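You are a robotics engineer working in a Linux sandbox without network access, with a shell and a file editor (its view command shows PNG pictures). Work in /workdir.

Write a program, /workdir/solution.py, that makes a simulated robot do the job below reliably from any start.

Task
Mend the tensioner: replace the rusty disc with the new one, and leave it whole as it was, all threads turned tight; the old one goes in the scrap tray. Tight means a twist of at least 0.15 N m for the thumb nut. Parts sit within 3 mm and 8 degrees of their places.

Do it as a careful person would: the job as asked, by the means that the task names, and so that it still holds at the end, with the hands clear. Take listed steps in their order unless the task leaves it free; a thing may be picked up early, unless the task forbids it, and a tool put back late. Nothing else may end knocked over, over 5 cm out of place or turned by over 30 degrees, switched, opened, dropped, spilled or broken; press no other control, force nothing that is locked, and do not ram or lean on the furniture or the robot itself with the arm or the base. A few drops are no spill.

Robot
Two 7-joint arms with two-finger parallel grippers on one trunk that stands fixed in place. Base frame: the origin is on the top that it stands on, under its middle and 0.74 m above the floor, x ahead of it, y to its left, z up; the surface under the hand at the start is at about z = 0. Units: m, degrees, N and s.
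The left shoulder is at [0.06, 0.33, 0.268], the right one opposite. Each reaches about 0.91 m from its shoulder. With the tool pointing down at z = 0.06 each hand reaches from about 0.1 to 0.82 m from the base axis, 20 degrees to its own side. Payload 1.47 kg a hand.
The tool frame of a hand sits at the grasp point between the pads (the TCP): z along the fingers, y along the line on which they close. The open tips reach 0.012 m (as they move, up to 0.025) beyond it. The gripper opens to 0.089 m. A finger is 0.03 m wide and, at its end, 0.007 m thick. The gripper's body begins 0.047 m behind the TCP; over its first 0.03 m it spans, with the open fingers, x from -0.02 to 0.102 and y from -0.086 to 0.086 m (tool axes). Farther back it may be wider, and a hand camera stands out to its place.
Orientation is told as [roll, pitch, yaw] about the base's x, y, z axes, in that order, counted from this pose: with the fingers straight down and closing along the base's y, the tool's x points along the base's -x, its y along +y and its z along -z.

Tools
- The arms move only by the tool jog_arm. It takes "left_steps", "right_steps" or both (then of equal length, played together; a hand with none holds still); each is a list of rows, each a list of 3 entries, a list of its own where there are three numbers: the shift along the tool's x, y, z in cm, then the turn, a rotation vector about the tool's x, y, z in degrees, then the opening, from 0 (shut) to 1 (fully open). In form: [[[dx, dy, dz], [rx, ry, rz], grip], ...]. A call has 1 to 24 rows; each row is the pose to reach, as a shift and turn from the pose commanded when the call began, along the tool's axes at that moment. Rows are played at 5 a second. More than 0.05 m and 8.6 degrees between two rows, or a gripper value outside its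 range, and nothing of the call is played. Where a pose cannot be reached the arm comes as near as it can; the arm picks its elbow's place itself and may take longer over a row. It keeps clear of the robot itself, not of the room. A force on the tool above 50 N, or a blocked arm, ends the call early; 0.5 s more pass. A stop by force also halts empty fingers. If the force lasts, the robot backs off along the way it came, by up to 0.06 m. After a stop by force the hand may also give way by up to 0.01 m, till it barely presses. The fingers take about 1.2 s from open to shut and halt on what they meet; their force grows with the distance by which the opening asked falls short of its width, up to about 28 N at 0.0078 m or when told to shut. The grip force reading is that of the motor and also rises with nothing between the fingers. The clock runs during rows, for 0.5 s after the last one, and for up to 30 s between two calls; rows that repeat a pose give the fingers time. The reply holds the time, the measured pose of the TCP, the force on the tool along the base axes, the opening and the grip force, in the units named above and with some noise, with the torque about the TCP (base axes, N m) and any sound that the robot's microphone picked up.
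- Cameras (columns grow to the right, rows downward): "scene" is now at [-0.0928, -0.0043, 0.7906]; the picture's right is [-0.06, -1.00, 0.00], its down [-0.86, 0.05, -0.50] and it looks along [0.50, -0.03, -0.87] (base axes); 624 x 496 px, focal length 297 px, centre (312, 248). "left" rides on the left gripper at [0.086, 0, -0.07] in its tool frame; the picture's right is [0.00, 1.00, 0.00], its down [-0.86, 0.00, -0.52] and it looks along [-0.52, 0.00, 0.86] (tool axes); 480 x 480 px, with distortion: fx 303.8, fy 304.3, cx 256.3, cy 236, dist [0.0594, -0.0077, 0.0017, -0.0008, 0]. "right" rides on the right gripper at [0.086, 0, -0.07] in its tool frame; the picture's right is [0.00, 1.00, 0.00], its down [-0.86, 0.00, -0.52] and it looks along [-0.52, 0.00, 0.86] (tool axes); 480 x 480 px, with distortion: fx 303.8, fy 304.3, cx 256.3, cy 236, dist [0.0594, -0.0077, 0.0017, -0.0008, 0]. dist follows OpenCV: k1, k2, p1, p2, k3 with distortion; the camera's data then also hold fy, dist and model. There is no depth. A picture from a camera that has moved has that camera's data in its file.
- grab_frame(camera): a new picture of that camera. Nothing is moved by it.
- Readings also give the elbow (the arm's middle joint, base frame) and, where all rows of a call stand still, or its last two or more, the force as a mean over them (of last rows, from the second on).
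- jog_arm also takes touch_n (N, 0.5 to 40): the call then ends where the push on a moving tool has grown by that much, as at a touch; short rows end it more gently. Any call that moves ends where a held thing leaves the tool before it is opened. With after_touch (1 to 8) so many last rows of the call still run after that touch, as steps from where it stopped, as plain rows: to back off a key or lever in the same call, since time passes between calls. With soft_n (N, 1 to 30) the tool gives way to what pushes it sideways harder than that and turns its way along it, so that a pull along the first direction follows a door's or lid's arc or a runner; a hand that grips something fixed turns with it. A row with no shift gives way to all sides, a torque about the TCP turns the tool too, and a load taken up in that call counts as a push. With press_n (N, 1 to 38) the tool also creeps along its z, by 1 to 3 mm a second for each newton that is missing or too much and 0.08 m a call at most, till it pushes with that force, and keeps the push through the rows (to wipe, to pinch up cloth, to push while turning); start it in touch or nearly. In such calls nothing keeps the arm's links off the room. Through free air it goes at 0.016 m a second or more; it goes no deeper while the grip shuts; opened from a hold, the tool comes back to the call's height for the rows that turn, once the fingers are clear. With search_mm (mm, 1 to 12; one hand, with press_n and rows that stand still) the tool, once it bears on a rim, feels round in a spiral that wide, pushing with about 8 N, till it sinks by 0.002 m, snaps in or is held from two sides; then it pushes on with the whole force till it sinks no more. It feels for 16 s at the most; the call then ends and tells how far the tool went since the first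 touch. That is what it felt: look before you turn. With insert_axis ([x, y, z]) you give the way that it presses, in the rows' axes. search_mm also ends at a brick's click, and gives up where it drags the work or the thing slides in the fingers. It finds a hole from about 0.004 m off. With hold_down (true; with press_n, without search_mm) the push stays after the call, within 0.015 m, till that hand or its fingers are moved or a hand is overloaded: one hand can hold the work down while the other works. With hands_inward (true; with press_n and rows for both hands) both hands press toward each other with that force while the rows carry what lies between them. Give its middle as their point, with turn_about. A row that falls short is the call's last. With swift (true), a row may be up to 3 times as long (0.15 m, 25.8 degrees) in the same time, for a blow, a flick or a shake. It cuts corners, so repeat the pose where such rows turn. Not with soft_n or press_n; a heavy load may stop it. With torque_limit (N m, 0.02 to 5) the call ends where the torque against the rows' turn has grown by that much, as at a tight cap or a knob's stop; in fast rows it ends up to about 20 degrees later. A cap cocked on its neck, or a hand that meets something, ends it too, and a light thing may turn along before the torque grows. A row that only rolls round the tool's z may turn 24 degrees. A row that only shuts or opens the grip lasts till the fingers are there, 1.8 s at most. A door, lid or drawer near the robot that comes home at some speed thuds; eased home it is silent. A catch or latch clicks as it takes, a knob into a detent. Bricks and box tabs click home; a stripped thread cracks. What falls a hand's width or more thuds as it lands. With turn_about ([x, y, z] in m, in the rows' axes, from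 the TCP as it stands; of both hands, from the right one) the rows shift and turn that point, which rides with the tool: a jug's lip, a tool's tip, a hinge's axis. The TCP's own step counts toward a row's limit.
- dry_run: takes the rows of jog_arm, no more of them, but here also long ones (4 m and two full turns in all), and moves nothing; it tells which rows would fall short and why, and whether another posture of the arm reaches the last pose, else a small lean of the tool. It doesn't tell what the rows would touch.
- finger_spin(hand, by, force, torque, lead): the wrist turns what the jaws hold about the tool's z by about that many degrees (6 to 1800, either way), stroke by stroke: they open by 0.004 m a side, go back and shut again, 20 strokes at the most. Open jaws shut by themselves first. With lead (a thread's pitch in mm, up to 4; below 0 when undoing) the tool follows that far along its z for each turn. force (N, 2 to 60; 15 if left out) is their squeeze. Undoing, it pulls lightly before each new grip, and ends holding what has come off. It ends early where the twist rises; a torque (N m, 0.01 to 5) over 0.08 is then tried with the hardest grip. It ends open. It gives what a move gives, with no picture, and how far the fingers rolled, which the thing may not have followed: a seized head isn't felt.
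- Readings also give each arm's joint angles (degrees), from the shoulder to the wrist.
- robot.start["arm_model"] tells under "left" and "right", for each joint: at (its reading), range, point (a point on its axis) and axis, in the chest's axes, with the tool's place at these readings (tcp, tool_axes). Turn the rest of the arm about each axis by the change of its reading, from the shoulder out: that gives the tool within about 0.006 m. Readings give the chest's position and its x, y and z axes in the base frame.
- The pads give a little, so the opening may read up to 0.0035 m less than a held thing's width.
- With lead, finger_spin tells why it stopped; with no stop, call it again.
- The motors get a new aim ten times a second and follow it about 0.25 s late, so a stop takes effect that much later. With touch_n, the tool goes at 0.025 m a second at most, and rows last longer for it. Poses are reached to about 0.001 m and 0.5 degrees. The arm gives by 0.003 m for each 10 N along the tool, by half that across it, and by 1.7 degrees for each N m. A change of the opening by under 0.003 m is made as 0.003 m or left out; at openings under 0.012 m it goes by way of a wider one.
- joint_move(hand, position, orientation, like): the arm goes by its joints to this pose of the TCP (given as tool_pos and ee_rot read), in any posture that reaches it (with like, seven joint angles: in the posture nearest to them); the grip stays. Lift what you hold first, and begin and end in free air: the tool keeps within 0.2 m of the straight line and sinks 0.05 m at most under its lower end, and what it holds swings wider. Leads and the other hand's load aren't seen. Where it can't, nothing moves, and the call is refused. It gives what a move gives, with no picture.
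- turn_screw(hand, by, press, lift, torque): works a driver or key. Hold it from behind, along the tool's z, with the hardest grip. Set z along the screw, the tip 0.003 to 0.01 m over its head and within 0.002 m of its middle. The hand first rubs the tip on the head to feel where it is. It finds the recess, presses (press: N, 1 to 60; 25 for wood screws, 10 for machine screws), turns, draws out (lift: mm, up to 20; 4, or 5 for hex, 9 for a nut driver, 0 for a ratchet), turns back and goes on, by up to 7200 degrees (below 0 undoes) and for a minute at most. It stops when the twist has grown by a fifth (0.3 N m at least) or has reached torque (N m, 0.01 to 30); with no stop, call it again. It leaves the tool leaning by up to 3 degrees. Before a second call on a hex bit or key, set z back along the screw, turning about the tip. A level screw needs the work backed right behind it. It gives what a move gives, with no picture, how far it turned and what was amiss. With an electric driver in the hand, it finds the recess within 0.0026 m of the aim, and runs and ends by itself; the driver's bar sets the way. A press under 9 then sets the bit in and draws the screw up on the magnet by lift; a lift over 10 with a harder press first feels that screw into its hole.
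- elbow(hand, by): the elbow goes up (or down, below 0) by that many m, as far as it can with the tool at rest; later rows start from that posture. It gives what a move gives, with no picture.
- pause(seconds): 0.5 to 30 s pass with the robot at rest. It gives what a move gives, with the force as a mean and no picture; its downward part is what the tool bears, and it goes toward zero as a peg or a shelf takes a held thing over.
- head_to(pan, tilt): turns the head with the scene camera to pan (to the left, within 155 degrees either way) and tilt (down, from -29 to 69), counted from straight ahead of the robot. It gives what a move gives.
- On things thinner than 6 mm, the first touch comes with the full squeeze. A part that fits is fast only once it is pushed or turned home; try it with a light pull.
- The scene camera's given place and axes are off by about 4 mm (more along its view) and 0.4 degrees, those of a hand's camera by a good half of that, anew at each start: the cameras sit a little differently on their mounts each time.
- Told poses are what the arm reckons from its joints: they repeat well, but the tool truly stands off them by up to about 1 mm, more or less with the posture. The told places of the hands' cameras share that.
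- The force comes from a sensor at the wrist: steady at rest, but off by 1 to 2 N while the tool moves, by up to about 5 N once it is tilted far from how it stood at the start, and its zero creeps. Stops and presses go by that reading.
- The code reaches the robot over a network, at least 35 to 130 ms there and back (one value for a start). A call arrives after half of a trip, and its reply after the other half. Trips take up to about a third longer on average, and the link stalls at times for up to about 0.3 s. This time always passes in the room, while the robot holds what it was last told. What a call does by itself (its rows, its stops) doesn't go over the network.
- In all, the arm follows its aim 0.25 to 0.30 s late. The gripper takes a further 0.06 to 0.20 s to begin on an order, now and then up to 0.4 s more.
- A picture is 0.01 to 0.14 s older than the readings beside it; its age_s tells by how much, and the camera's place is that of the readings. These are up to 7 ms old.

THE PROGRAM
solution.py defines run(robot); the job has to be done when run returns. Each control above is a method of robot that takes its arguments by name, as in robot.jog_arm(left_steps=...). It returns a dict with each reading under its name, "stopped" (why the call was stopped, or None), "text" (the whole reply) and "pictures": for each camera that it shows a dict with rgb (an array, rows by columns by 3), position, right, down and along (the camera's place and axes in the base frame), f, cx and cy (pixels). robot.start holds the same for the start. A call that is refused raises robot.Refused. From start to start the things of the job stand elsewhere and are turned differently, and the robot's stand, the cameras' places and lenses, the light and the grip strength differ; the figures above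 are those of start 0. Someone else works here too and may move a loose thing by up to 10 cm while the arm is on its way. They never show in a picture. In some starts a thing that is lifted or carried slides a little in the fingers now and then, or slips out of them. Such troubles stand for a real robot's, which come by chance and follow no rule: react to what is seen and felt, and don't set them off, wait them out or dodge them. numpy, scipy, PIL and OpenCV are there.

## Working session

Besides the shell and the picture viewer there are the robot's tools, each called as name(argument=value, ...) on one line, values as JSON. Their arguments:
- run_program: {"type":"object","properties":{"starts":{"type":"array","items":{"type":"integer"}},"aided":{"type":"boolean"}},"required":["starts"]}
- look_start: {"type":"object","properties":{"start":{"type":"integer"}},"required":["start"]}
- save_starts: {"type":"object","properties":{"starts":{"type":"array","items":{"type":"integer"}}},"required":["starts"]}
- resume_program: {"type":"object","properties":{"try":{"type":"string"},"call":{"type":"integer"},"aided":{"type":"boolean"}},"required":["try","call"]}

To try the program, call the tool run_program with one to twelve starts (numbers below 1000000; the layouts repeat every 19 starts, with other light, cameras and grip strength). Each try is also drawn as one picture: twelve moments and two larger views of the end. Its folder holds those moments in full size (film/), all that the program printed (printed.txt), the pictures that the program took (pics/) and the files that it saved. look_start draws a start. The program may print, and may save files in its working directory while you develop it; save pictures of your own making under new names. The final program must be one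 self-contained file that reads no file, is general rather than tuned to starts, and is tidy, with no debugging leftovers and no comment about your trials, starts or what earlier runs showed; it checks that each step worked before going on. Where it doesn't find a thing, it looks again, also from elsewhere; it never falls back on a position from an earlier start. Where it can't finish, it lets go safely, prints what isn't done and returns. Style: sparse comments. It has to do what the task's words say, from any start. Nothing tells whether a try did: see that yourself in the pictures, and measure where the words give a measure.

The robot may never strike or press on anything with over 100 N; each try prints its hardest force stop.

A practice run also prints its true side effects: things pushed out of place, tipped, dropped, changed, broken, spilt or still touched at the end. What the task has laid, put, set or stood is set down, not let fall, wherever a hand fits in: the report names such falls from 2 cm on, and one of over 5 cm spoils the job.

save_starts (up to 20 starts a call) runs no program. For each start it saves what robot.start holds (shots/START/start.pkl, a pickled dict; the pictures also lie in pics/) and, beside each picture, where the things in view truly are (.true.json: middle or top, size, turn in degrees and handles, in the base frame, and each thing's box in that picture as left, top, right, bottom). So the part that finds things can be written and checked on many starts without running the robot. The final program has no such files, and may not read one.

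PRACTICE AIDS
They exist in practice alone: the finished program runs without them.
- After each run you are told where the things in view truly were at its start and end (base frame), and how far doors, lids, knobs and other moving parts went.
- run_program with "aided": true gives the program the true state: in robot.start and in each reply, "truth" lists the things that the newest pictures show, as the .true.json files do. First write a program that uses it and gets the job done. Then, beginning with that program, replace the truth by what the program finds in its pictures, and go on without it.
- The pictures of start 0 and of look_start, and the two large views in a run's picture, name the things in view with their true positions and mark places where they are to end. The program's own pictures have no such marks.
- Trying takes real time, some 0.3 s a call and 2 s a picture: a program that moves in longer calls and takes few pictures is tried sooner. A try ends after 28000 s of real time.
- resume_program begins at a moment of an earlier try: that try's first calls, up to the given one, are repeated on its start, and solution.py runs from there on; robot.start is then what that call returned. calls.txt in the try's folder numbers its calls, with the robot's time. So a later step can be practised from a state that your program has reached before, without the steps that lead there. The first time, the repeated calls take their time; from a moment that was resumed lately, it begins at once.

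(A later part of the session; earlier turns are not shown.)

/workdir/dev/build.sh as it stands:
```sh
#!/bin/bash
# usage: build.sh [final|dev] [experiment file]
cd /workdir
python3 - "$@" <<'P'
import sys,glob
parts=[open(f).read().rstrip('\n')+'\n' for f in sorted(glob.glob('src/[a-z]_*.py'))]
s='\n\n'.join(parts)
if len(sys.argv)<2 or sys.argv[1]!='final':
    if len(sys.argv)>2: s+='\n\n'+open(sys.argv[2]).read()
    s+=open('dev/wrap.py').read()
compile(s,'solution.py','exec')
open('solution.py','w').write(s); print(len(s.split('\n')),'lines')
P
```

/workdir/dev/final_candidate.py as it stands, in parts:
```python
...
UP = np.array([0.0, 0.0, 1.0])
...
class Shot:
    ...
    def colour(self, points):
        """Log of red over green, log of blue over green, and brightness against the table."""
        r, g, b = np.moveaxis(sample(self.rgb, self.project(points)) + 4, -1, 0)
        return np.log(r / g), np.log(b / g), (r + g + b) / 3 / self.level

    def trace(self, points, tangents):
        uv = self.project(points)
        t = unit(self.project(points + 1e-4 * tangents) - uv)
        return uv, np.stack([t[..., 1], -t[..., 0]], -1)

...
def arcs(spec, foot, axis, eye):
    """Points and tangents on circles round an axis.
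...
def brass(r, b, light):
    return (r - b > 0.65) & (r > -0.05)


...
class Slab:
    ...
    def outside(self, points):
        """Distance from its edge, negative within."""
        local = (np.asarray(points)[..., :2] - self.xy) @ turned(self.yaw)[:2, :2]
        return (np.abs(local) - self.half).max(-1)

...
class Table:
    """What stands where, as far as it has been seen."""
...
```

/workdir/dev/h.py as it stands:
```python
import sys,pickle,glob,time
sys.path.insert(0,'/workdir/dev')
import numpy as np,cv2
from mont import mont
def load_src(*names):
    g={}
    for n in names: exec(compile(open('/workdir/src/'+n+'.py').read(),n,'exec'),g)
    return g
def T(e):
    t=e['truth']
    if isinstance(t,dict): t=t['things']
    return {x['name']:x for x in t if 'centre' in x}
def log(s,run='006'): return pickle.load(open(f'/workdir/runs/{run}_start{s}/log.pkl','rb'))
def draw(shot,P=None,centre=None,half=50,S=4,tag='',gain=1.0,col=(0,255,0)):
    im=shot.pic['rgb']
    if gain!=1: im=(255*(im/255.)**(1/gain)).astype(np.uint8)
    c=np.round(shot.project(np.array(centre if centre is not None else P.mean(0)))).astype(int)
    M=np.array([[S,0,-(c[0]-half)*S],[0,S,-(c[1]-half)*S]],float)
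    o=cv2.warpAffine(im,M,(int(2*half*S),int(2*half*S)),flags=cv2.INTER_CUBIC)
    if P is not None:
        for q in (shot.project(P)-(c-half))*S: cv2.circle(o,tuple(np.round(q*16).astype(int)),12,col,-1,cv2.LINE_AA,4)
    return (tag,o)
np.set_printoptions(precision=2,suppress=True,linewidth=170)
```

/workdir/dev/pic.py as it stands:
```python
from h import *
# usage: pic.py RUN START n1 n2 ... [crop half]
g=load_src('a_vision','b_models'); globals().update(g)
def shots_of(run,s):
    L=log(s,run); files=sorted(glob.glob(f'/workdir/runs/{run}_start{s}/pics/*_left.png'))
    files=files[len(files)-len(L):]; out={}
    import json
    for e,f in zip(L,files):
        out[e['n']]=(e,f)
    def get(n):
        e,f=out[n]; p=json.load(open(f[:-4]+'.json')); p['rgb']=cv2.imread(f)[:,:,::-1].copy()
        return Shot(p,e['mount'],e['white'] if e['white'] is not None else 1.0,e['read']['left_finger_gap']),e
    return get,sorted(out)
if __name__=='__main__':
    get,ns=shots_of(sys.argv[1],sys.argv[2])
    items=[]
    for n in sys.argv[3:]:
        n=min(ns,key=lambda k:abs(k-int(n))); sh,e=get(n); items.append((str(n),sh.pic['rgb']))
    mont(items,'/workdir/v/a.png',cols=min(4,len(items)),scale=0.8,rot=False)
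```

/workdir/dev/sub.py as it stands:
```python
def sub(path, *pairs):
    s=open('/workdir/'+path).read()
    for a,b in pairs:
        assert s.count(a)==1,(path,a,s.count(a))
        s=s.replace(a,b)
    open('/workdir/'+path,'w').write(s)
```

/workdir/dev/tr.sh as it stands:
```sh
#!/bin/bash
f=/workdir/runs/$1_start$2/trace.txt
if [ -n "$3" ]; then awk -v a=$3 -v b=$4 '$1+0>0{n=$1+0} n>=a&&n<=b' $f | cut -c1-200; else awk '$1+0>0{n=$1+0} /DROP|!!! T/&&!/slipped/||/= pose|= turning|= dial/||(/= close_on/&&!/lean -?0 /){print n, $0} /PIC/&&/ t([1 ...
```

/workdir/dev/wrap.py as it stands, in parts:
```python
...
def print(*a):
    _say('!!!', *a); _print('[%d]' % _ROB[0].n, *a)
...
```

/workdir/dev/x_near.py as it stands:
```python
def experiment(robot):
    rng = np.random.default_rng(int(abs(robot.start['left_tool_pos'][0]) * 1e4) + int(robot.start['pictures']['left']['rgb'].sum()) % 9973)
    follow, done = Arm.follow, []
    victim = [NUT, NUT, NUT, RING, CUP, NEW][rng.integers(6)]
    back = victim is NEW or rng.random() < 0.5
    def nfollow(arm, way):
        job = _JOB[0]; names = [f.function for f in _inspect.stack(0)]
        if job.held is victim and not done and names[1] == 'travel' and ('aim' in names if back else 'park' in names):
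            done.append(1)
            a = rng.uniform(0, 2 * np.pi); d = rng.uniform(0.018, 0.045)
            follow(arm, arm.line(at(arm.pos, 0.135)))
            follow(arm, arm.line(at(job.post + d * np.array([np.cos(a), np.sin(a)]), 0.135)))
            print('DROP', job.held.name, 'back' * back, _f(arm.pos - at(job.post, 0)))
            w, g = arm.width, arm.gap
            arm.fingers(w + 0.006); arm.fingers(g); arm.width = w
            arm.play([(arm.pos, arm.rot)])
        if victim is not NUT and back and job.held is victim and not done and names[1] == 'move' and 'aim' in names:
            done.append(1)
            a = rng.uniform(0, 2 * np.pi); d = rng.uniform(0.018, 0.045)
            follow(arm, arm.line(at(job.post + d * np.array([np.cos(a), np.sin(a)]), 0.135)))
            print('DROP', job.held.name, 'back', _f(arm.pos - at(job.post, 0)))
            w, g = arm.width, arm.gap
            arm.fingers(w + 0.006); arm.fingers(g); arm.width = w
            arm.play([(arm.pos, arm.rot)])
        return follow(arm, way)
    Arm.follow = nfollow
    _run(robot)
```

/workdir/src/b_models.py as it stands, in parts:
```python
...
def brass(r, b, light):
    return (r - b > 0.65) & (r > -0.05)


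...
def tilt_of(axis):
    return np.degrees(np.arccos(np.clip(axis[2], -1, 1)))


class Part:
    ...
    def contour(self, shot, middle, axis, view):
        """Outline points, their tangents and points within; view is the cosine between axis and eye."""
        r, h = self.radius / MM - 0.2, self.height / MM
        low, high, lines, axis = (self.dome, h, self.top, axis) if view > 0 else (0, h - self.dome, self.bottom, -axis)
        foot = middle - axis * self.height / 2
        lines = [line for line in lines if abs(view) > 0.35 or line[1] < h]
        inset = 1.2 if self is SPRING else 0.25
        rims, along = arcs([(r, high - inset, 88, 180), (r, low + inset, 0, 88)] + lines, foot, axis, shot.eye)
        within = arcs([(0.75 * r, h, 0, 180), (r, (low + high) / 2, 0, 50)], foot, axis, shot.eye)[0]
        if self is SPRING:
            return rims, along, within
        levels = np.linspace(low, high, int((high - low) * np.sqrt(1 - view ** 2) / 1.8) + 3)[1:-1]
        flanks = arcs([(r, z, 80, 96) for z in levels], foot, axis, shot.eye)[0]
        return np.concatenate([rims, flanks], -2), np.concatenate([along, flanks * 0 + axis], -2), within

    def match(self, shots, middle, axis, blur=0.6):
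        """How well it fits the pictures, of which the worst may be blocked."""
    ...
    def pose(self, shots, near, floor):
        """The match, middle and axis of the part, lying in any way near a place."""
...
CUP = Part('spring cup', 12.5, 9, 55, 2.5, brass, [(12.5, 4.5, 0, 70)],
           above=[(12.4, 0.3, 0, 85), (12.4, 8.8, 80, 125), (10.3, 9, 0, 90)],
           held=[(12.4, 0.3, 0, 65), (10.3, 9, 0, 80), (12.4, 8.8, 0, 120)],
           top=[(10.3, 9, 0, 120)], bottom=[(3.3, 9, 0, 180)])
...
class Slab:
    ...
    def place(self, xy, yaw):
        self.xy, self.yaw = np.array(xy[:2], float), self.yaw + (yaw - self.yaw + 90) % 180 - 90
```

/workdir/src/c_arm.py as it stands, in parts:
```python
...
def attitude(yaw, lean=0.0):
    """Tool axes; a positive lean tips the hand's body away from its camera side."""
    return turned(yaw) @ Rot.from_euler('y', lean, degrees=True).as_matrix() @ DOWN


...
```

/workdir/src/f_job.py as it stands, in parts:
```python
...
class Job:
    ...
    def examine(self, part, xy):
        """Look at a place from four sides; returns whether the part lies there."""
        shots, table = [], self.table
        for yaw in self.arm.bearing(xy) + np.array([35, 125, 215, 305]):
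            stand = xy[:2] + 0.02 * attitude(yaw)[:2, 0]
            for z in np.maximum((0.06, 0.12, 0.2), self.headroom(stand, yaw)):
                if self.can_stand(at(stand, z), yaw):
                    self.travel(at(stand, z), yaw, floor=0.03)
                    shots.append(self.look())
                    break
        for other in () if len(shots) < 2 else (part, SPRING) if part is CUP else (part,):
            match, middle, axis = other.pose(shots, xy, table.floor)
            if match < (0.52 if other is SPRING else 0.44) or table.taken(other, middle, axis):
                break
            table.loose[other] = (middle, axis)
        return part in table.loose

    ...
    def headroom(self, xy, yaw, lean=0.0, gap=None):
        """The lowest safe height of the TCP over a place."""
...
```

View /workdir/v/a.png

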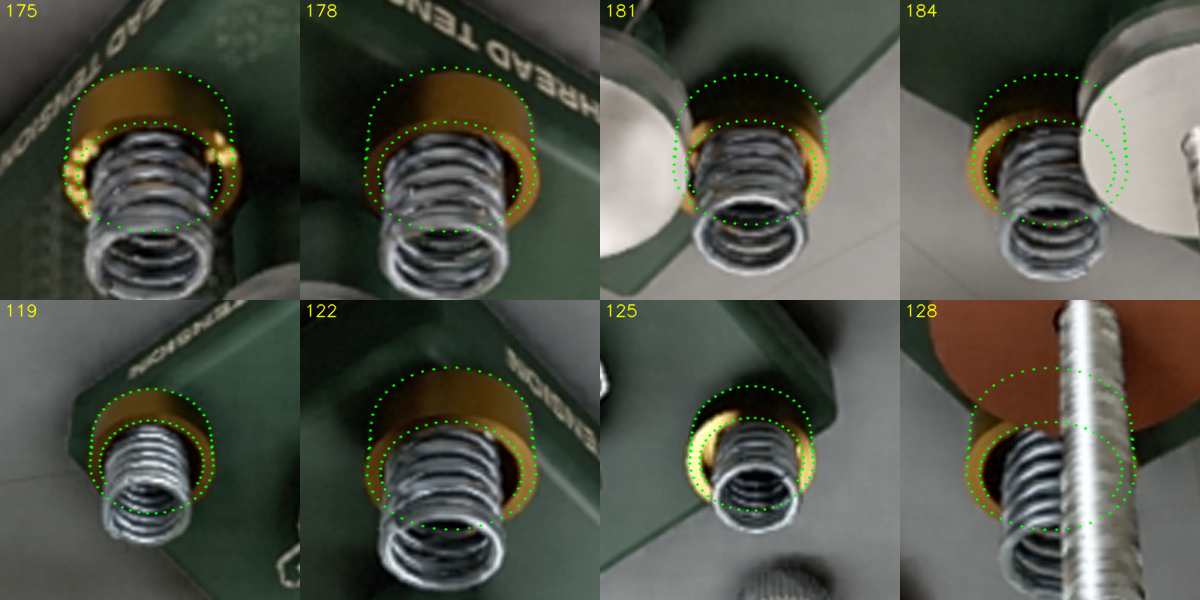

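```bash
cd /workdir/dev && nproc && cat > cupeval.py <<'E'
import sys,os,re; sys.path.insert(0,'/workdir/dev')
from pic import *
import pic as _p
g=load_src('a_vision','b_models','c_arm','d_table'); globals().update(g); _p.Shot=g['Shot']
from multiprocessing import Pool
def sets():
    out=[]
    for f in sorted(glob.glob('/workdir/runs/0[2-9]*_start*/trace.txt')):
        run,s=os.path.basename(os.path.dirname(f)).split('_start')
        if int(run)<23: continue
        cur=[]
        for l in open(f):
            m=re.match(r' *(\d+) PIC examine',l)
            if m: cur.append(int(m.group(1)))
            elif '= pose' in l:
                if '(spring cup)' in l and cur: out.append((run,s,cur[-4:],float(re.search(r'\) \((-?[\d.e-]+),',l).group(1))))
                cur=[]
    return out
def ev(a):
    run,s,ns,old=a
    try:
        get,_=shots_of(run,s); L=log(s,run)
    except Exception as e: return None
    known={}
    for e in L:
        if e['n']<=ns[-1] and e['truth']: known.update(T(e))
    if 'spring cup' not in known: return None
    shots=[get(n)[0] for n in ns]; e=get(ns[0])[1]
    near=np.array(e['read']['left_tool_pos'][:2])-0.02*attitude(e['read']['left_ee_rot'][2])[:2,0]
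    t=Table()
    for slab,n in ((t.block,'tensioner block'),(t.holder,'spare disc holder'),(t.tray,'scrap tray')):
        slab.place(known[n]['centre'],known[n]['yaw'])
    m,mid,ax=CUP.pose(shots,near,t.floor)
    c=np.array(known['spring cup']['centre']); tilt=known['spring cup']['tilt']
    sp=np.linalg.norm(np.array(known['tension spring']['centre'])-c)<0.011 if 'tension spring' in known else None
    return run,s,ns[0],old,m,np.abs(c[:2]-near).max()<0.022,np.linalg.norm(mid-c)*1000,tilt,tilt_of(ax),sp
if __name__=='__main__':
    with Pool(os.cpu_count()) as p: R=[r for r in p.map(ev,sets()) if r]
    pos=sorted([r for r in R if r[5] or r[6]<5],key=lambda r:r[4]); neg=sorted([r for r in R if not(r[5] or r[6]<5)],key=lambda r:-r[4])
    print(len(pos),len(neg))
    for r in pos[:16]: print('POS %s %s %d old %.2f new %.2f err %.1f tilt %d/%d spring %s'%(r[:5]+r[6:]))
    print('bad tilt',[(r[0],r[1],r[2],r[7],int(r[8]),round(r[4],2)) for r in pos if abs(r[7]-r[8])>15])
    for r in neg[:6]: print('NEG %s %s %d old %.2f new %.2f err %.1f tilt %d/%d spring %s'%(r[:5]+r[6:]))
E
python3 - <<'E'
import sys; sys.path.insert(0,'/workdir/dev')
from sub import sub
import os; os.chdir('/workdir')
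sub('src/b_models.py',
("""        rims, along = arcs([(r, high - inset, 88, 180), (r, low + inset, 0, 88)] + lines, foot, axis, shot.eye)
        within = arcs([(0.75 * r, h, 0, 180), (r, (low + high) / 2, 0, 50)], foot, axis, shot.eye)[0]
""","""        share, far = (0.92, 128) if self is CUP and view > 0 else (0.75, 180)  # the spring may hide the rest
        rims, along = arcs([(r, high - inset, 88, far), (r, low + inset, 0, 88)] + lines, foot, axis, shot.eye)
        within = arcs([(share * r, h, 0, far), (r, (low + high) / 2, 0, 50)], foot, axis, shot.eye)[0]
"""),
("return (r - b > 0.65) & (r > -0.05)","return (r - b > 0.65) & (r > -0.05) & (b < -0.25)"))
E
time OMP_NUM_THREADS=1 timeout 550 python3 cupeval.py
```

```text
2
36 35
POS 048 1 289 old 0.32 new 0.43 err 2.0 tilt 0/0 spring True
POS 048 1 231 old 0.30 new 0.49 err 2.1 tilt 0/0 spring True
POS 048 2 271 old 0.50 new 0.52 err 0.7 tilt 90/89 spring False
POS 048 1 404 old 0.35 new 0.52 err 2.4 tilt 0/0 spring True
POS 048 1 175 old 0.30 new 0.55 err 0.8 tilt 0/0 spring True
POS 048 1 203 old 0.27 new 0.56 err 1.0 tilt 0/0 spring True
POS 048 1 318 old 0.31 new 0.57 err 0.9 tilt 0/0 spring True
POS 048 1 433 old 0.33 new 0.59 err 0.8 tilt 0/0 spring True
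POS 048 2 119 old 0.32 new 0.59 err 0.5 tilt 0/0 spring True
POS 048 1 346 old 0.30 new 0.60 err 0.8 tilt 0/0 spring True
POS 048 2 148 old 0.35 new 0.62 err 0.5 tilt 0/0 spring True
POS 048 1 461 old 0.38 new 0.63 err 0.8 tilt 0/0 spring True
POS 048 2 162 old 0.32 new 0.66 err 0.5 tilt 0/0 spring True
POS 025 6 184 old 0.69 new 0.70 err 0.8 tilt 90/89 spring False
POS 025 9 288 old 0.73 new 0.73 err 0.7 tilt 90/89 spring False
POS 025 9 302 old 0.73 new 0.74 err 0.8 tilt 90/89 spring False
bad tilt [('025', '6', 285, 158, 179, np.float64(0.88))]
NEG 028 6 235 old 0.87 new 0.87 err 244.3 tilt 90/179 spring False
NEG 028 6 219 old 0.86 new 0.86 err 244.3 tilt 90/179 spring False
NEG 025 6 248 old 0.84 new 0.84 err 57.5 tilt 90/180 spring False
NEG 025 6 235 old 0.82 new 0.82 err 57.6 tilt 90/180 spring False
NEG 025 6 427 old 0.38 new 0.32 err 188.3 tilt 0/170 spring False
NEG 025 6 387 old 0.15 new 0.21 err 152.6 tilt 0/72 spring False
real	5m35.083s
user	10m33.711s
sys	0m22.523s
```

```bash
cd /workdir/dev && cat > /tmp/brass.py <<'E'
import sys; sys.path.insert(0,'/workdir/dev')
from pic import *
import os
old=lambda r,b,l:(r-b>0.65)&(r>-0.05)
out=[];sp=[]
for d in sorted(glob.glob('/workdir/runs/03[1-6]_start*')+glob.glob('/workdir/runs/048_start*')):
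    run,s=os.path.basename(d).split('_start')
    try: get,ns=shots_of(run,s); L=log(s,run)
    except Exception as e: continue
    for e in L:
        if not e['truth'] or e['where'][1] not in ('over_post','approach','set_down','pick_up'): continue
        t=T(e)
        if 'spring cup' not in t or t['spring cup']['tilt']>2: continue
        c=np.array(t['spring cup']['centre'])
        if np.linalg.norm(c[:2]-e['read']['left_tool_pos'][:2])>0.01: continue
        if c[2]>0.05 and 'number ring' in t and np.linalg.norm(t['number ring']['centre'][:2]-c[:2])<0.005: continue
        sh,_=get(e['n']); col=sh.colour(arcs(CUP.patch,c-UP*0.0045,UP,sh.eye)[0])
        out.append((old(*col).mean(),brass(*col).mean()))
        has='tension spring' in t and np.linalg.norm(np.array(t['tension spring']['centre'])-c)<0.011
        if not has and 0.05<c[2]<0.07:
            col=sh.colour(arcs([(8.3,15,0,60),(8.3,19,0,60)],c-UP*0.0045,UP,sh.eye)[0]); sp.append((old(*col).mean(),brass(*col).mean()))
o=np.array(out); print(len(o),np.percentile(o,[0,1,5,50],axis=0),'worst loss',np.sort(o[:,0]-o[:,1])[-5:]); print('no spring',np.array(sp).T)
E
python3 /tmp/brass.py; cd /workdir; python3 - <<'E'
import sys; sys.path.insert(0,'/workdir/dev')
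from sub import sub
sub('src/f_job.py',
("""        shots, table = [], self.table
        for yaw in""","""        shots, table = [], self.table
        low = 0.082 if table.block.outside(xy) < 0.07 else 0.06  # the part may stand on the block
        for yaw in"""),
("np.maximum((0.06, 0.12, 0.2), self.headroom(stand, yaw))","np.maximum((low, 0.12, 0.2), self.headroom(stand, yaw))"))
E
grep -n "def examine" -A 18 src/f_job.py
```

```text
325 [[0.69 0.69]
 [0.75 0.75]
 [0.75 0.75]
 [0.88 0.88]] worst loss [0.   0.   0.06 0.06 0.06]
no spring [[0.64 0.64]
 [0.64 0.64]]
140:    def examine(self, part, xy):
141-        """Look at a place from four sides; returns whether the part lies there."""
142-        shots, table = [], self.table
143-        low = 0.082 if table.block.outside(xy) < 0.07 else 0.06  # the part may stand on the block
144-        for yaw in self.arm.bearing(xy) + np.array([35, 125, 215, 305]):
145-            stand = xy[:2] + 0.02 * attitude(yaw)[:2, 0]
146-            for z in np.maximum((low, 0.12, 0.2), self.headroom(stand, yaw)):
147-                if self.can_stand(at(stand, z), yaw):
148-                    self.travel(at(stand, z), yaw, floor=0.03)
149-                    shots.append(self.look())
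150-                    break
151-        for other in () if len(shots) < 2 else (part, SPRING) if part is CUP else (part,):
152-            match, middle, axis = other.pose(shots, xy, table.floor)
153-            if match < (0.52 if other is SPRING else 0.44) or table.taken(other, middle, axis):
154-                break
155-            table.loose[other] = (middle, axis)
156-        return part in table.loose
157-
158-    def seek(self, part):
```

```bash
cd /workdir && bash dev/tr.sh 048 0 236 240 | cut -c1-170; sed -i 's/victim = \[NUT, NUT, NUT, RING, CUP, NEW\]\[rng.integers(6)\]/victim = [CUP, CUP, CUP, RING, RING, OLD][rng.integers(6)]/; s/back = victim is NEW or rng.random() < 0.5/back = victim is not OLD and rng.random() < 0.5/; s/else .park. in names):/else "park" in names or "scrap" in names):/' dev/x_near.py && grep -n "victim" dev/x_near.py | cut -c1-170 && bash dev/build.sh dev dev/x_near.py
```

```text
236 411.8 nfollow<travel<lean_over [ 392.8 -245.8   64.2] [0.2, 66.0, -147.9] F [0.1, -0.2, 0.3] T 0.0 g 0.0313 q3 -31 q7 115  e[-0.5 -0.1  0.5]
237 414.1 feel<lower<rehandle [ 393.  -245.8   31.6] [0.2, 66.0, -147.9] F [0.5, 0.1, 0.1] T -0.01 g 0.0313 q3 -25 q7 115  e[-0.3 -0.1  0.9]
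238 415.7 feel<lower<rehandle [ 393.3 -244.9   28.9] [0.1, 66.0, -147.9] F [0.1, 0.2, 0.1] T -0.05 g 0.0313 q3 -25 q7 115 left hand out of reach, approached as far as the
!!! T: Trouble the arm cannot reach there
239 419.0 nfollow<travel<straighten [ 393.7 -244.6   70.2] [0.1, -0.1, -148.0] F [0.1, 0.0, -0.1] T 0.0 g 0.0313 q3 1 q7 92  e[0.4 0.3 0.2]
240 423.6 nfollow<travel<park [251.3 -38.3  70. ] [0.0, 0.0, 81.8] F [0.4, -0.3, -0.2] T 0.01 g 0.0313 q3 29 q7 -31  e[0.4 0.6 0. ]
4:    victim = [CUP, CUP, CUP, RING, RING, OLD][rng.integers(6)]
5:    back = victim is not OLD and rng.random() < 0.5
8:        if job.held is victim and not done and names[1] == 'travel' and ('aim' in names if back else "park" in names or "scrap" in names):
17:        if victim is not NUT and back and job.held is victim and not done and names[1] == 'move' and 'aim' in names:
1657 lines
```

run_program(starts=[1,2,11,12,13,14,15,16,17,18], aided=true)

```text
start 1: the program ran to its end; ended at 493 s after 328 calls; force stops 0; side effects: none; picture: runs/049_start1/film.png
truly, at the start (base frame, m): tensioner block middle [0.179, 0.044, 0.048], turned -75.0 degrees; new disc middle [0.316, 0.081, 0.019], turned -63.0 degrees; number ring middle [0.179, 0.044, 0.082], turned -75.0 degrees; thumb nut middle [0.179, 0.044, 0.093], turned -75.0 degrees; scrap tray top [0.298, -0.033, 0.004], turned -90.0 degrees; tensioner leaflet middle [0.599, 0.138, 0.133], turned -86.0 degrees; parts board middle [0.358, 0.257, 0.013], turned 0.0 degrees; short frame clamp middle [0.438, 0.412, 0.007], turned -102.0 degrees; scrap tray middle [0.298, -0.033, 0.009], turned -90.0 degrees; long frame clamp middle [0.298, 0.412, 0.007], turned -2.0 degrees; spare disc holder middle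 [0.316, 0.081, 0.013], turned -63.0 degrees; patchwork strip middle [0.453, 0.587, 0.027], turned -90.0 degrees; border frame middle [0.313, 0.587, 0.018], turned -90.0 degrees
truly, at the end (base frame, m): tensioner block middle [0.179, 0.044, 0.048], turned -75.0 degrees; new disc middle [0.179, 0.044, 0.053], turned -61.0 degrees; spring cup middle [0.18, 0.044, 0.06], turned -75.0 degrees; tension spring middle [0.18, 0.045, 0.068], turned -75.0 degrees; number ring middle [0.122, 0.02, 0.018], turned 114.0 degrees; thumb nut middle [0.207, -0.06, 0.006], turned -47.0 degrees; rusty disc middle [0.298, -0.036, 0.007], turned -85.0 degrees; scrap tray top [0.298, -0.033, 0.004], turned -90.0 degrees; spare disc holder middle [0.316, 0.081, 0.013], turned -63.0 degrees; scrap tray middle [0.298, -0.033, 0.009], turned -90.0 degrees; tensioner leaflet middle [0.599, 0.138, 0.133], turned -86.0 degrees; parts board middle [0.358, 0.257, 0.013], turned 0.0 degrees
[185] DROP number ring back [-30.2  -6.3 135. ]
[188] T: Trouble the part slipped from the fingers
[239] T: Trouble the arm cannot reach there
[247] T: Trouble the arm cannot reach there
[255] T: Trouble the arm cannot reach there
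[263] T: Trouble the arm cannot reach there
[271] T: Trouble the arm cannot reach there
[279] T: Trouble the arm cannot reach there
[287] T: Trouble the arm cannot reach there
[295] T: Trouble the arm cannot reach there
[303] T: Trouble the arm cannot reach there
[311] T: Trouble the arm cannot reach there
[319] T: Trouble the arm cannot reach there
[327] T: Trouble the arm cannot reach there
[328] Not done: the number ring is not fitted; the thumb nut is not fitted; the thumb nut has not been tightened. Last trouble: the arm cannot reach there.
END 492.9 False tight False scrapped True

start 2: the program ran to its end; ended at 539 s after 301 calls; force stops 0; side effects: none; picture: runs/049_start2/film.png
truly, at the start (base frame, m): tensioner block middle [0.396, 0.058, 0.048], turned -61.0 degrees; new disc middle [0.447, -0.103, 0.019], turned -93.0 degrees; spring cup middle [0.395, 0.058, 0.059], turned -61.0 degrees; number ring middle [0.395, 0.058, 0.082], turned -61.0 degrees; thumb nut middle [0.396, 0.058, 0.093], turned -61.0 degrees; rusty disc middle [0.395, 0.058, 0.053], turned -61.0 degrees; scrap tray top [0.298, -0.083, 0.004], turned -90.0 degrees; parts board middle [0.358, 0.207, 0.013], turned 0.0 degrees; spare disc holder middle [0.447, -0.103, 0.013], turned -93.0 degrees; short frame clamp middle [0.438, 0.362, 0.007], turned -102.0 degrees; scrap tray middle [0.298, -0.083, 0.009], turned -90.0 degrees; tensioner leaflet middle [0.618, 0.008, 0.133], turned -87.0 degrees; long frame clamp middle [0.298, 0.362, 0.007], turned -2.0 degrees; patchwork strip middle [0.453, 0.537, 0.027], turned -90.0 degrees; border frame middle [0.313, 0.537, 0.018], turned -90.0 degrees
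truly, at the end (base frame, m): tensioner block middle [0.395, 0.058, 0.048], turned -61.0 degrees; number ring middle [0.396, 0.058, 0.082], turned -61.0 degrees; thumb nut middle [0.395, 0.058, 0.093], turned -164.0 degrees; rusty disc middle [0.296, -0.084, 0.007], turned -71.0 degrees; scrap tray top [0.298, -0.083, 0.004], turned -90.0 degrees; scrap tray middle [0.298, -0.083, 0.009], turned -90.0 degrees; spare disc holder middle [0.447, -0.102, 0.013], turned -93.0 degrees; tensioner leaflet middle [0.618, 0.008, 0.133], turned -87.0 degrees; parts board middle [0.358, 0.207, 0.013], turned 0.0 degrees
[96] DROP number ring  [-10.3 -42.8 135. ]
[99] T: Trouble the part slipped from the fingers
END 539.2 True tight True scrapped True

start 11: the program ran to its end; ended at 638 s after 364 calls; force stops 0; side effects: none; picture: runs/049_start11/film.png
truly, at the start (base frame, m): tensioner block middle [0.264, 0.07, 0.048], turned -59.0 degrees; new disc middle [0.325, -0.084, 0.019], turned -100.0 degrees; spring cup middle [0.264, 0.07, 0.059], turned -59.0 degrees; number ring middle [0.264, 0.07, 0.082], turned -59.0 degrees; thumb nut middle [0.264, 0.07, 0.093], turned -59.0 degrees; rusty disc middle [0.264, 0.07, 0.053], turned -59.0 degrees; scrap tray top [0.198, -0.083, 0.004], turned -90.0 degrees; tensioner leaflet middle [0.513, 0.095, 0.133], turned -88.0 degrees; spare disc holder middle [0.325, -0.084, 0.013], turned -100.0 degrees; parts board middle [0.258, 0.207, 0.013], turned 0.0 degrees; short frame clamp middle [0.338, 0.362, 0.007], turned -102.0 degrees; scrap tray middle [0.198, -0.083, 0.009], turned -90.0 degrees; long frame clamp middle [0.198, 0.362, 0.007], turned -2.0 degrees; patchwork strip middle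 [0.353, 0.537, 0.027], turned -90.0 degrees
truly, at the end (base frame, m): tensioner block middle [0.264, 0.07, 0.048], turned -59.0 degrees; new disc middle [0.265, 0.07, 0.053], turned -100.0 degrees; spring cup middle [0.265, 0.07, 0.059], turned -58.0 degrees; tension spring middle [0.265, 0.07, 0.068], turned -59.0 degrees; number ring middle [0.264, 0.071, 0.082], turned -60.0 degrees; thumb nut middle [0.264, 0.07, 0.093], turned -172.0 degrees; rusty disc middle [0.199, -0.085, 0.007], turned 59.0 degrees; scrap tray top [0.198, -0.084, 0.004], turned -90.0 degrees; tensioner leaflet middle [0.513, 0.095, 0.133], turned -88.0 degrees; spare disc holder middle [0.325, -0.084, 0.013], turned -100.0 degrees; scrap tray middle [0.198, -0.084, 0.009], turned -90.0 degrees; parts board middle [0.258, 0.207, 0.013], turned 0.0 degrees; short frame clamp middle [0.338, 0.362, 0.007], turned -102.0 degrees
[125] DROP rusty disc  [-15.1 -11.  135. ]
[128] T: Trouble the part slipped from the fingers
END 638.2 True tight True scrapped True

start 12: the program ran to its end; ended at 809 s after 440 calls; force stops 0; side effects: none; picture: runs/049_start12/film.png
truly, at the start (base frame, m): tensioner block middle [0.302, 0.101, 0.048], turned -95.0 degrees; new disc middle [0.303, -0.096, 0.019], turned -115.0 degrees; spring cup middle [0.302, 0.101, 0.059], turned -95.0 degrees; number ring middle [0.302, 0.101, 0.082], turned -95.0 degrees; thumb nut middle [0.302, 0.101, 0.093], turned -95.0 degrees; rusty disc middle [0.302, 0.101, 0.053], turned -95.0 degrees; scrap tray top [0.198, -0.033, 0.004], turned -90.0 degrees; short frame clamp middle [0.338, 0.412, 0.007], turned -102.0 degrees; tensioner leaflet middle [0.493, 0.022, 0.133], turned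 -89.0 degrees; parts board middle [0.258, 0.257, 0.013], turned 0.0 degrees; long frame clamp middle [0.198, 0.412, 0.007], turned -2.0 degrees; patchwork strip middle [0.353, 0.587, 0.027], turned -90.0 degrees; spare disc holder middle [0.303, -0.096, 0.013], turned -115.0 degrees; scrap tray middle [0.198, -0.033, 0.009], turned -90.0 degrees; border frame middle [0.213, 0.587, 0.018], turned -90.0 degrees
truly, at the end (base frame, m): tensioner block middle [0.302, 0.101, 0.048], turned -95.0 degrees; number ring middle [0.302, 0.101, 0.082], turned -95.0 degrees; thumb nut middle [0.302, 0.101, 0.093], turned 159.0 degrees; rusty disc middle [0.198, -0.034, 0.007], turned -105.0 degrees; scrap tray top [0.198, -0.033, 0.004], turned -90.0 degrees; tensioner leaflet middle [0.493, 0.022, 0.133], turned -89.0 degrees; spare disc holder middle [0.303, -0.096, 0.013], turned -115.0 degrees; scrap tray middle [0.198, -0.033, 0.009], turned -90.0 degrees; parts board middle [0.258, 0.257, 0.013], turned 0.0 degrees
[162] DROP spring cup back [-24.6 -14.5 135. ]
[165] T: Trouble the part slipped from the fingers
[200] T: Trouble the fingers met something beside the spring cup
END 808.7 True tight True scrapped True

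start 13: the program ran to its end; ended at 682 s after 366 calls; force stops 0; side effects: none; picture: runs/049_start13/film.png
truly, at the start (base frame, m): tensioner block middle [0.222, 0.125, 0.048], turned -149.0 degrees; new disc middle [0.33, -0.054, 0.019], turned -102.0 degrees; number ring middle [0.222, 0.125, 0.082], turned -148.0 degrees; thumb nut middle [0.222, 0.125, 0.093], turned -149.0 degrees; scrap tray top [0.198, -0.033, 0.004], turned -90.0 degrees; tensioner leaflet middle [0.501, 0.181, 0.133], turned -92.0 degrees; short frame clamp middle [0.338, 0.412, 0.007], turned -102.0 degrees; spare disc holder middle [0.33, -0.054, 0.013], turned -102.0 degrees; parts board middle [0.258, 0.257, 0.013], turned 0.0 degrees; long frame clamp middle [0.198, 0.412, 0.007], turned -2.0 degrees; patchwork strip middle [0.353, 0.587, 0.027], turned -90.0 degrees; border frame middle [0.213, 0.587, 0.018], turned -90.0 degrees; scrap tray middle [0.198, -0.033, 0.009], turned -90.0 degrees
truly, at the end (base frame, m): tensioner block middle [0.222, 0.124, 0.048], turned -149.0 degrees; new disc middle [0.222, 0.124, 0.052], turned -102.0 degrees; spring cup middle [0.222, 0.125, 0.059], turned -148.0 degrees; tension spring middle [0.223, 0.125, 0.068], turned -148.0 degrees; number ring middle [0.221, 0.124, 0.082], turned -139.0 degrees; thumb nut middle [0.222, 0.124, 0.093], turned 96.0 degrees; rusty disc middle [0.199, -0.034, 0.007], turned -158.0 degrees; scrap tray top [0.198, -0.033, 0.004], turned -90.0 degrees; spare disc holder middle [0.33, -0.054, 0.013], turned -102.0 degrees; tensioner leaflet middle [0.501, 0.181, 0.133], turned -92.0 degrees; scrap tray middle [0.198, -0.033, 0.009], turned -90.0 degrees; parts board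 middle [0.258, 0.257, 0.013], turned 0.0 degrees
[182] DROP number ring back [ 28.3 -32.9 135. ]
[185] T: Trouble the part slipped from the fingers
END 682.3 True tight True scrapped True

start 14: the program ran to its end; ended at 668 s after 351 calls; force stops 0; side effects: none; picture: runs/049_start14/film.png
truly, at the start (base frame, m): tensioner block middle [0.374, 0.084, 0.048], turned -125.0 degrees; new disc middle [0.346, -0.149, 0.019], turned -97.0 degrees; spring cup middle [0.374, 0.084, 0.059], turned -125.0 degrees; tension spring middle [0.374, 0.084, 0.068], turned -125.0 degrees; number ring middle [0.374, 0.084, 0.082], turned -125.0 degrees; thumb nut middle [0.374, 0.084, 0.093], turned -125.0 degrees; rusty disc middle [0.374, 0.084, 0.053], turned -125.0 degrees; scrap tray top [0.248, -0.083, 0.004], turned -90.0 degrees; spare disc holder middle [0.346, -0.149, 0.013], turned -97.0 degrees; tensioner leaflet middle [0.564, 0.076, 0.133], turned -94.0 degrees; parts board middle [0.308, 0.207, 0.013], turned 0.0 degrees; scrap tray middle [0.248, -0.083, 0.009], turned -90.0 degrees; short frame clamp middle [0.388, 0.362, 0.007], turned -102.0 degrees; long frame clamp middle [0.248, 0.362, 0.007], turned -2.0 degrees; patchwork strip middle [0.403, 0.537, 0.027], turned -90.0 degrees; border frame middle [0.263, 0.537, 0.018], turned -90.0 degrees
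truly, at the end (base frame, m): tensioner block middle [0.373, 0.084, 0.048], turned -125.0 degrees; number ring middle [0.373, 0.084, 0.082], turned -124.0 degrees; thumb nut middle [0.373, 0.084, 0.093], turned 153.0 degrees; rusty disc middle [0.249, -0.082, 0.007], turned -135.0 degrees; scrap tray top [0.248, -0.083, 0.004], turned -90.0 degrees; tensioner leaflet middle [0.564, 0.076, 0.133], turned -94.0 degrees; scrap tray middle [0.248, -0.083, 0.009], turned -90.0 degrees; spare disc holder middle [0.346, -0.149, 0.013], turned -97.0 degrees; parts board middle [0.308, 0.207, 0.013], turned 0.0 degrees
[163] DROP spring cup back [ 15.3  34.4 135. ]
[166] T: Trouble the part slipped from the fingers
END 667.6 True tight True scrapped True

start 15: the program ran to its end; ended at 847 s after 441 calls; force stops 0; side effects: none; picture: runs/049_start15/film.png
truly, at the start (base frame, m): tensioner block middle [0.313, 0.125, 0.048], turned -112.0 degrees; new disc middle [0.415, -0.009, 0.019], turned -61.0 degrees; spring cup middle [0.313, 0.125, 0.059], turned -112.0 degrees; number ring middle [0.313, 0.125, 0.082], turned -112.0 degrees; thumb nut middle [0.313, 0.125, 0.093], turned -112.0 degrees; rusty disc middle [0.313, 0.125, 0.053], turned -112.0 degrees; scrap tray top [0.298, -0.033, 0.004], turned -90.0 degrees; short frame clamp middle [0.438, 0.412, 0.007], turned -102.0 degrees; patchwork strip middle [0.453, 0.587, 0.027], turned -90.0 degrees; long frame clamp middle [0.298, 0.412, 0.007], turned -2.0 degrees; spare disc holder middle [0.415, -0.009, 0.013], turned -61.0 degrees; border frame middle [0.313, 0.587, 0.018], turned -90.0 degrees; scrap tray middle [0.298, -0.033, 0.009], turned -90.0 degrees; parts board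 middle [0.358, 0.257, 0.013], turned 0.0 degrees; tensioner leaflet middle [0.599, 0.143, 0.133], turned -88.0 degrees
truly, at the end (base frame, m): tensioner block middle [0.313, 0.125, 0.048], turned -112.0 degrees; new disc middle [0.313, 0.125, 0.052], turned -60.0 degrees; spring cup middle [0.313, 0.124, 0.059], turned -171.0 degrees; tension spring middle [0.314, 0.124, 0.068], turned -140.0 degrees; number ring middle [0.314, 0.124, 0.082], turned -112.0 degrees; thumb nut middle [0.313, 0.125, 0.093], turned 151.0 degrees; rusty disc middle [0.301, -0.033, 0.007], turned -122.0 degrees; scrap tray top [0.298, -0.033, 0.004], turned -90.0 degrees; scrap tray middle [0.298, -0.033, 0.009], turned -90.0 degrees; spare disc holder middle [0.415, -0.009, 0.013], turned -61.0 degrees; tensioner leaflet middle [0.599, 0.143, 0.133], turned -88.0 degrees; parts board middle [0.358, 0.257, 0.013], turned 0.0 degrees
[161] DROP spring cup back [-13.5  36.4 135. ]
[164] T: Trouble the part slipped from the fingers
END 846.8 True tight True scrapped True

start 16: the program ran to its end; ended at 848 s after 428 calls; force stops 0; side effects: none; picture: runs/049_start16/film.png
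truly, at the start (base frame, m): tensioner block middle [0.352, 0.051, 0.048], turned -64.0 degrees; new disc middle [0.373, -0.117, 0.019], turned -90.0 degrees; spring cup middle [0.352, 0.051, 0.059], turned -64.0 degrees; number ring middle [0.352, 0.051, 0.082], turned -64.0 degrees; thumb nut middle [0.352, 0.051, 0.093], turned -64.0 degrees; rusty disc middle [0.352, 0.051, 0.053], turned -64.0 degrees; scrap tray top [0.248, -0.083, 0.004], turned -90.0 degrees; tensioner leaflet middle [0.545, 0.106, 0.133], turned -93.0 degrees; spare disc holder middle [0.373, -0.117, 0.013], turned -90.0 degrees; parts board middle [0.308, 0.207, 0.013], turned 0.0 degrees; scrap tray middle [0.248, -0.083, 0.009], turned -90.0 degrees; short frame clamp middle [0.388, 0.362, 0.007], turned -102.0 degrees; long frame clamp middle [0.248, 0.362, 0.007], turned -2.0 degrees
truly, at the end (base frame, m): tensioner block middle [0.352, 0.05, 0.048], turned -65.0 degrees; number ring middle [0.352, 0.05, 0.082], turned -64.0 degrees; thumb nut middle [0.352, 0.05, 0.093], turned -165.0 degrees; rusty disc middle [0.246, -0.083, 0.007], turned -74.0 degrees; scrap tray top [0.248, -0.083, 0.004], turned -90.0 degrees; tensioner leaflet middle [0.545, 0.107, 0.133], turned -93.0 degrees; scrap tray middle [0.248, -0.083, 0.009], turned -90.0 degrees; spare disc holder middle [0.373, -0.117, 0.013], turned -90.0 degrees; parts board middle [0.308, 0.207, 0.013], turned 0.0 degrees
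[110] DROP spring cup  [ 44.4   2.3 135. ]
[113] T: Trouble the part slipped from the fingers
[181] T: Trouble the fingers met something beside the spring cup
[203] T: Trouble the fingers met something beside the spring cup
END 847.9 True tight True scrapped True

start 17: the program ran to its end; ended at 724 s after 397 calls; force stops 0; side effects: none; picture: runs/049_start17/film.png
truly, at the start (base frame, m): tensioner block middle [0.352, 0.06, 0.048], turned -47.0 degrees; new disc middle [0.382, -0.112, 0.019], turned -65.0 degrees; spring cup middle [0.352, 0.06, 0.059], turned -47.0 degrees; tension spring middle [0.352, 0.06, 0.068], turned -47.0 degrees; number ring middle [0.352, 0.06, 0.082], turned -47.0 degrees; thumb nut middle [0.352, 0.06, 0.093], turned -47.0 degrees; rusty disc middle [0.352, 0.06, 0.053], turned -47.0 degrees; scrap tray top [0.248, -0.083, 0.004], turned -90.0 degrees; tensioner leaflet middle [0.555, 0.16, 0.133], turned -91.0 degrees; short frame clamp middle [0.388, 0.362, 0.007], turned -102.0 degrees; parts board middle [0.308, 0.207, 0.013], turned 0.0 degrees; spare disc holder middle [0.382, -0.112, 0.013], turned -65.0 degrees; long frame clamp middle [0.248, 0.362, 0.007], turned -2.0 degrees; scrap tray middle [0.248, -0.083, 0.009], turned -90.0 degrees; patchwork strip middle [0.403, 0.537, 0.027], turned -90.0 degrees; border frame middle [0.263, 0.537, 0.018], turned -90.0 degrees
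truly, at the end (base frame, m): tensioner block middle [0.352, 0.06, 0.048], turned -47.0 degrees; number ring middle [0.352, 0.06, 0.082], turned -51.0 degrees; thumb nut middle [0.352, 0.06, 0.093], turned -168.0 degrees; rusty disc middle [0.25, -0.082, 0.007], turned -57.0 degrees; scrap tray top [0.248, -0.083, 0.004], turned -90.0 degrees; scrap tray middle [0.248, -0.083, 0.009], turned -90.0 degrees; spare disc holder middle [0.382, -0.113, 0.013], turned -65.0 degrees; tensioner leaflet middle [0.555, 0.16, 0.133], turned -91.0 degrees; parts board middle [0.308, 0.207, 0.013], turned 0.0 degrees
[179] DROP number ring back [ 18.7  -8.1 135. ]
[182] T: Trouble the part slipped from the fingers
END 723.6 True tight True scrapped True

start 18: the program ran to its end; ended at 662 s after 362 calls; force stops 0; side effects: none; picture: runs/049_start18/film.png
truly, at the start (base frame, m): tensioner block middle [0.215, 0.118, 0.048], turned -68.0 degrees; new disc middle [0.429, -0.053, 0.019], turned -92.0 degrees; number ring middle [0.215, 0.118, 0.082], turned -67.0 degrees; thumb nut middle [0.215, 0.118, 0.093], turned -68.0 degrees; scrap tray top [0.298, -0.033, 0.004], turned -90.0 degrees; short frame clamp middle [0.438, 0.412, 0.007], turned -102.0 degrees; spare disc holder middle [0.429, -0.053, 0.013], turned -92.0 degrees; patchwork strip middle [0.453, 0.587, 0.027], turned -90.0 degrees; tensioner leaflet middle [0.626, 0.128, 0.133], turned -88.0 degrees; long frame clamp middle [0.298, 0.412, 0.007], turned -2.0 degrees; scrap tray middle [0.298, -0.033, 0.009], turned -90.0 degrees; border frame middle [0.313, 0.587, 0.018], turned -90.0 degrees; parts board middle [0.358, 0.257, 0.013], turned 0.0 degrees; long frame clamp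 middle [0.428, 0.762, 0.007], turned 4.0 degrees
truly, at the end (base frame, m): tensioner block middle [0.216, 0.118, 0.048], turned -67.0 degrees; number ring middle [0.216, 0.119, 0.082], turned -66.0 degrees; thumb nut middle [0.216, 0.118, 0.093], turned 0.0 degrees; rusty disc middle [0.298, -0.035, 0.007], turned -155.0 degrees; scrap tray top [0.298, -0.033, 0.004], turned -90.0 degrees; scrap tray middle [0.298, -0.033, 0.009], turned -90.0 degrees; spare disc holder middle [0.429, -0.053, 0.013], turned -92.0 degrees; tensioner leaflet middle [0.626, 0.128, 0.133], turned -88.0 degrees; parts board middle [0.358, 0.257, 0.013], turned 0.0 degrees
[127] DROP rusty disc  [ 32.  -14.1 135. ]
[130] T: Trouble the part slipped from the fingers
END 661.6 True tight True scrapped True
```

```bash
cd /workdir && bash dev/tr.sh 049 1 222 256 | cut -c1-175; grep -E "^ ?239 " runs/049_start1/trace.txt | cut -c100-420
```

```text
222 PIC examine<<genexpr> 
223 dry ok every row is in reach
224 372.4 nfollow<travel<examine [112.    0.8  82.4] [0.1, -0.1, 46.7] F [-0.2, -0.4, 0.0] T -0.02 g 0.0889 q3 43 q7 -64  e[-0.3 -0.6  0.4]
225 PIC examine<<genexpr> 
226 dry ok every row is in reach
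227 376.5 nfollow<travel<examine [140.9   2.2 116.2] [0.2, 0.0, 136.9] F [-0.5, -0.3, 0.0] T -0.01 g 0.0889 q3 53 q7 11  e[ 0.3 -0.1  0.2]
228 PIC examine<<genexpr> 
229 dry ok every row is in reach
230 380.6 nfollow<travel<examine [139.8  30.4  81.6] [-0.1, -0.1, -133.3] F [-0.7, -0.7, -0.2] T -0.01 g 0.0889 q3 69 q7 86  e[ 0.1 -0.2 -0.4]
231 PIC examine<<genexpr> 
      = pose (number ring) (0.6133, [121.7  20.5  18.5], [-0.9 -0.4 -0. ])
232 389.0 nfollow<travel<stand_high [340.1  20.4 299.8] [0.0, 0.1, 140.0] F [-0.5, -0.5, 0.3] T -0.02 g 0.0889 q3 34 q7 0  e[ 0.1  0.4 -0.2]
233 392.4 swing<stand_high<experiment [340.   20.2 299.7] [0.1, 0.0, -0.1] F [0.0, -0.7, 0.0] T -0.01 g 0.0889 q3 1 q7 -132 
234 393.2 fingers<spread<seek [339.9  20.2 299.8] [0.1, 0.0, 0.0] F [0.0, -0.7, -0.1] T -0.01 g 0.0889 q3 1 q7 -132  e[-0.1  0.2 -0.2]
235 dry ok every row is in reach
236 396.8 nfollow<travel<examine [107.1  34.8  81.9] [0.2, 0.2, -43.6] F [-0.3, -0.6, 0.3] T -0.01 g 0.0889 q3 15 q7 -148  e[-0.1  0.4 -0.1]
237 PIC examine<seek 
238 dry ok every row is in reach
239 399.3 nfollow<travel<examine [107.8  20.9  81.6] [0.2, 0.1, -0.6] F [-0.4, -0.2, -0.1] T -0.02 g 0.0889 q3 22 q7 -107 left hand out of reach, approached as far as the arm 
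!!! T: Trouble the arm cannot reach there
240 400.1 fingers<regroup<experiment [107.8  21.1  81.6] [0.2, 0.1, -0.7] F [-0.5, -0.1, 0.0] T -0.01 g 0.0889 q3 22 q7 -107  e[0.  0.2 0. ]
241 401.4 nfollow<regroup<experiment [107.1  21.8 135.6] [-0.1, -0.2, -0.2] F [-0.1, -0.5, -0.1] T -0.02 g 0.0889 q3 20 q7 -107  e[-0.7  0.9  0.6]
242 402.2 fingers<spread<seek [107.1  21.7 135.5] [-0.1, -0.2, -0.2] F [0.0, -0.4, 0.0] T -0.02 g 0.0889 q3 20 q7 -107  e[-0.7  0.8  0.5]
243 dry ok every row is in reach
244 405.0 nfollow<travel<examine [107.   34.5  82.5] [0.1, 0.0, -43.7] F [-0.4, -0.5, 0.0] T -0.01 g 0.0889 q3 13 q7 -147  e[-0.2  0.1  0.5]
245 PIC examine<seek 
246 dry ok every row is in reach
247 407.5 nfollow<travel<examine [106.7  21.5  82. ] [-0.1, -0.2, -0.9] F [-0.6, -0.5, -0.2] T -0.02 g 0.0889 q3 21 q7 -106 left hand out of reach, approached as far as the ar
!!! T: Trouble the arm cannot reach there
248 408.3 fingers<regroup<experiment [106.8  21.6  82. ] [-0.1, -0.2, -1.0] F [-0.6, -0.3, -0.2] T -0.02 g 0.0889 q3 21 q7 -106  e[0.1 0.1 0. ]
249 409.5 nfollow<regroup<experiment [107.3  21.4 134.8] [-0.1, -0.2, -0.9] F [-0.4, -0.6, -0.4] T -0.02 g 0.0889 q3 19 q7 -107  e[ 0.6 -0.1 -0.2]
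250 410.4 fingers<spread<seek [107.3  21.3 134.9] [-0.1, -0.2, -1.0] F [-0.4, -0.5, -0.4] T -0.02 g 0.0889 q3 19 q7 -107  e[ 0.6 -0.2 -0.1]
251 dry ok every row is in reach
252 413.1 nfollow<travel<examine [107.6  33.7  82.7] [0.1, 0.0, -43.6] F [-0.2, -0.6, 0.0] T -0.01 g 0.0889 q3 12 q7 -147  e[ 0.4 -0.7  0.7]
253 PIC examine<seek 
254 dry ok every row is in reach
255 415.6 nfollow<travel<examine [107.9  20.2  82.2] [0.2, 0.1, 0.1] F [-0.6, -0.3, 0.4] T -0.02 g 0.0889 q3 20 q7 -105 left hand out of reach, approached as far as the arm ca
!!! T: Trouble the arm cannot reach there
256 416.5 fingers<regroup<experiment [107.9  20.2  82.2] [0.2, 0.1, 0.0] F [-0.7, -0.5, 0.6] T -0.02 g 0.0889 q3 20 q7 -105  e[0. 0. 0.]
g 0.0889 q3 22 q7 -107 left hand out of reach, approached as far as the arm can: row 8 (row 8: the arm would meet the robot's body; short by 0.002 m and 5.0 degrees)
```

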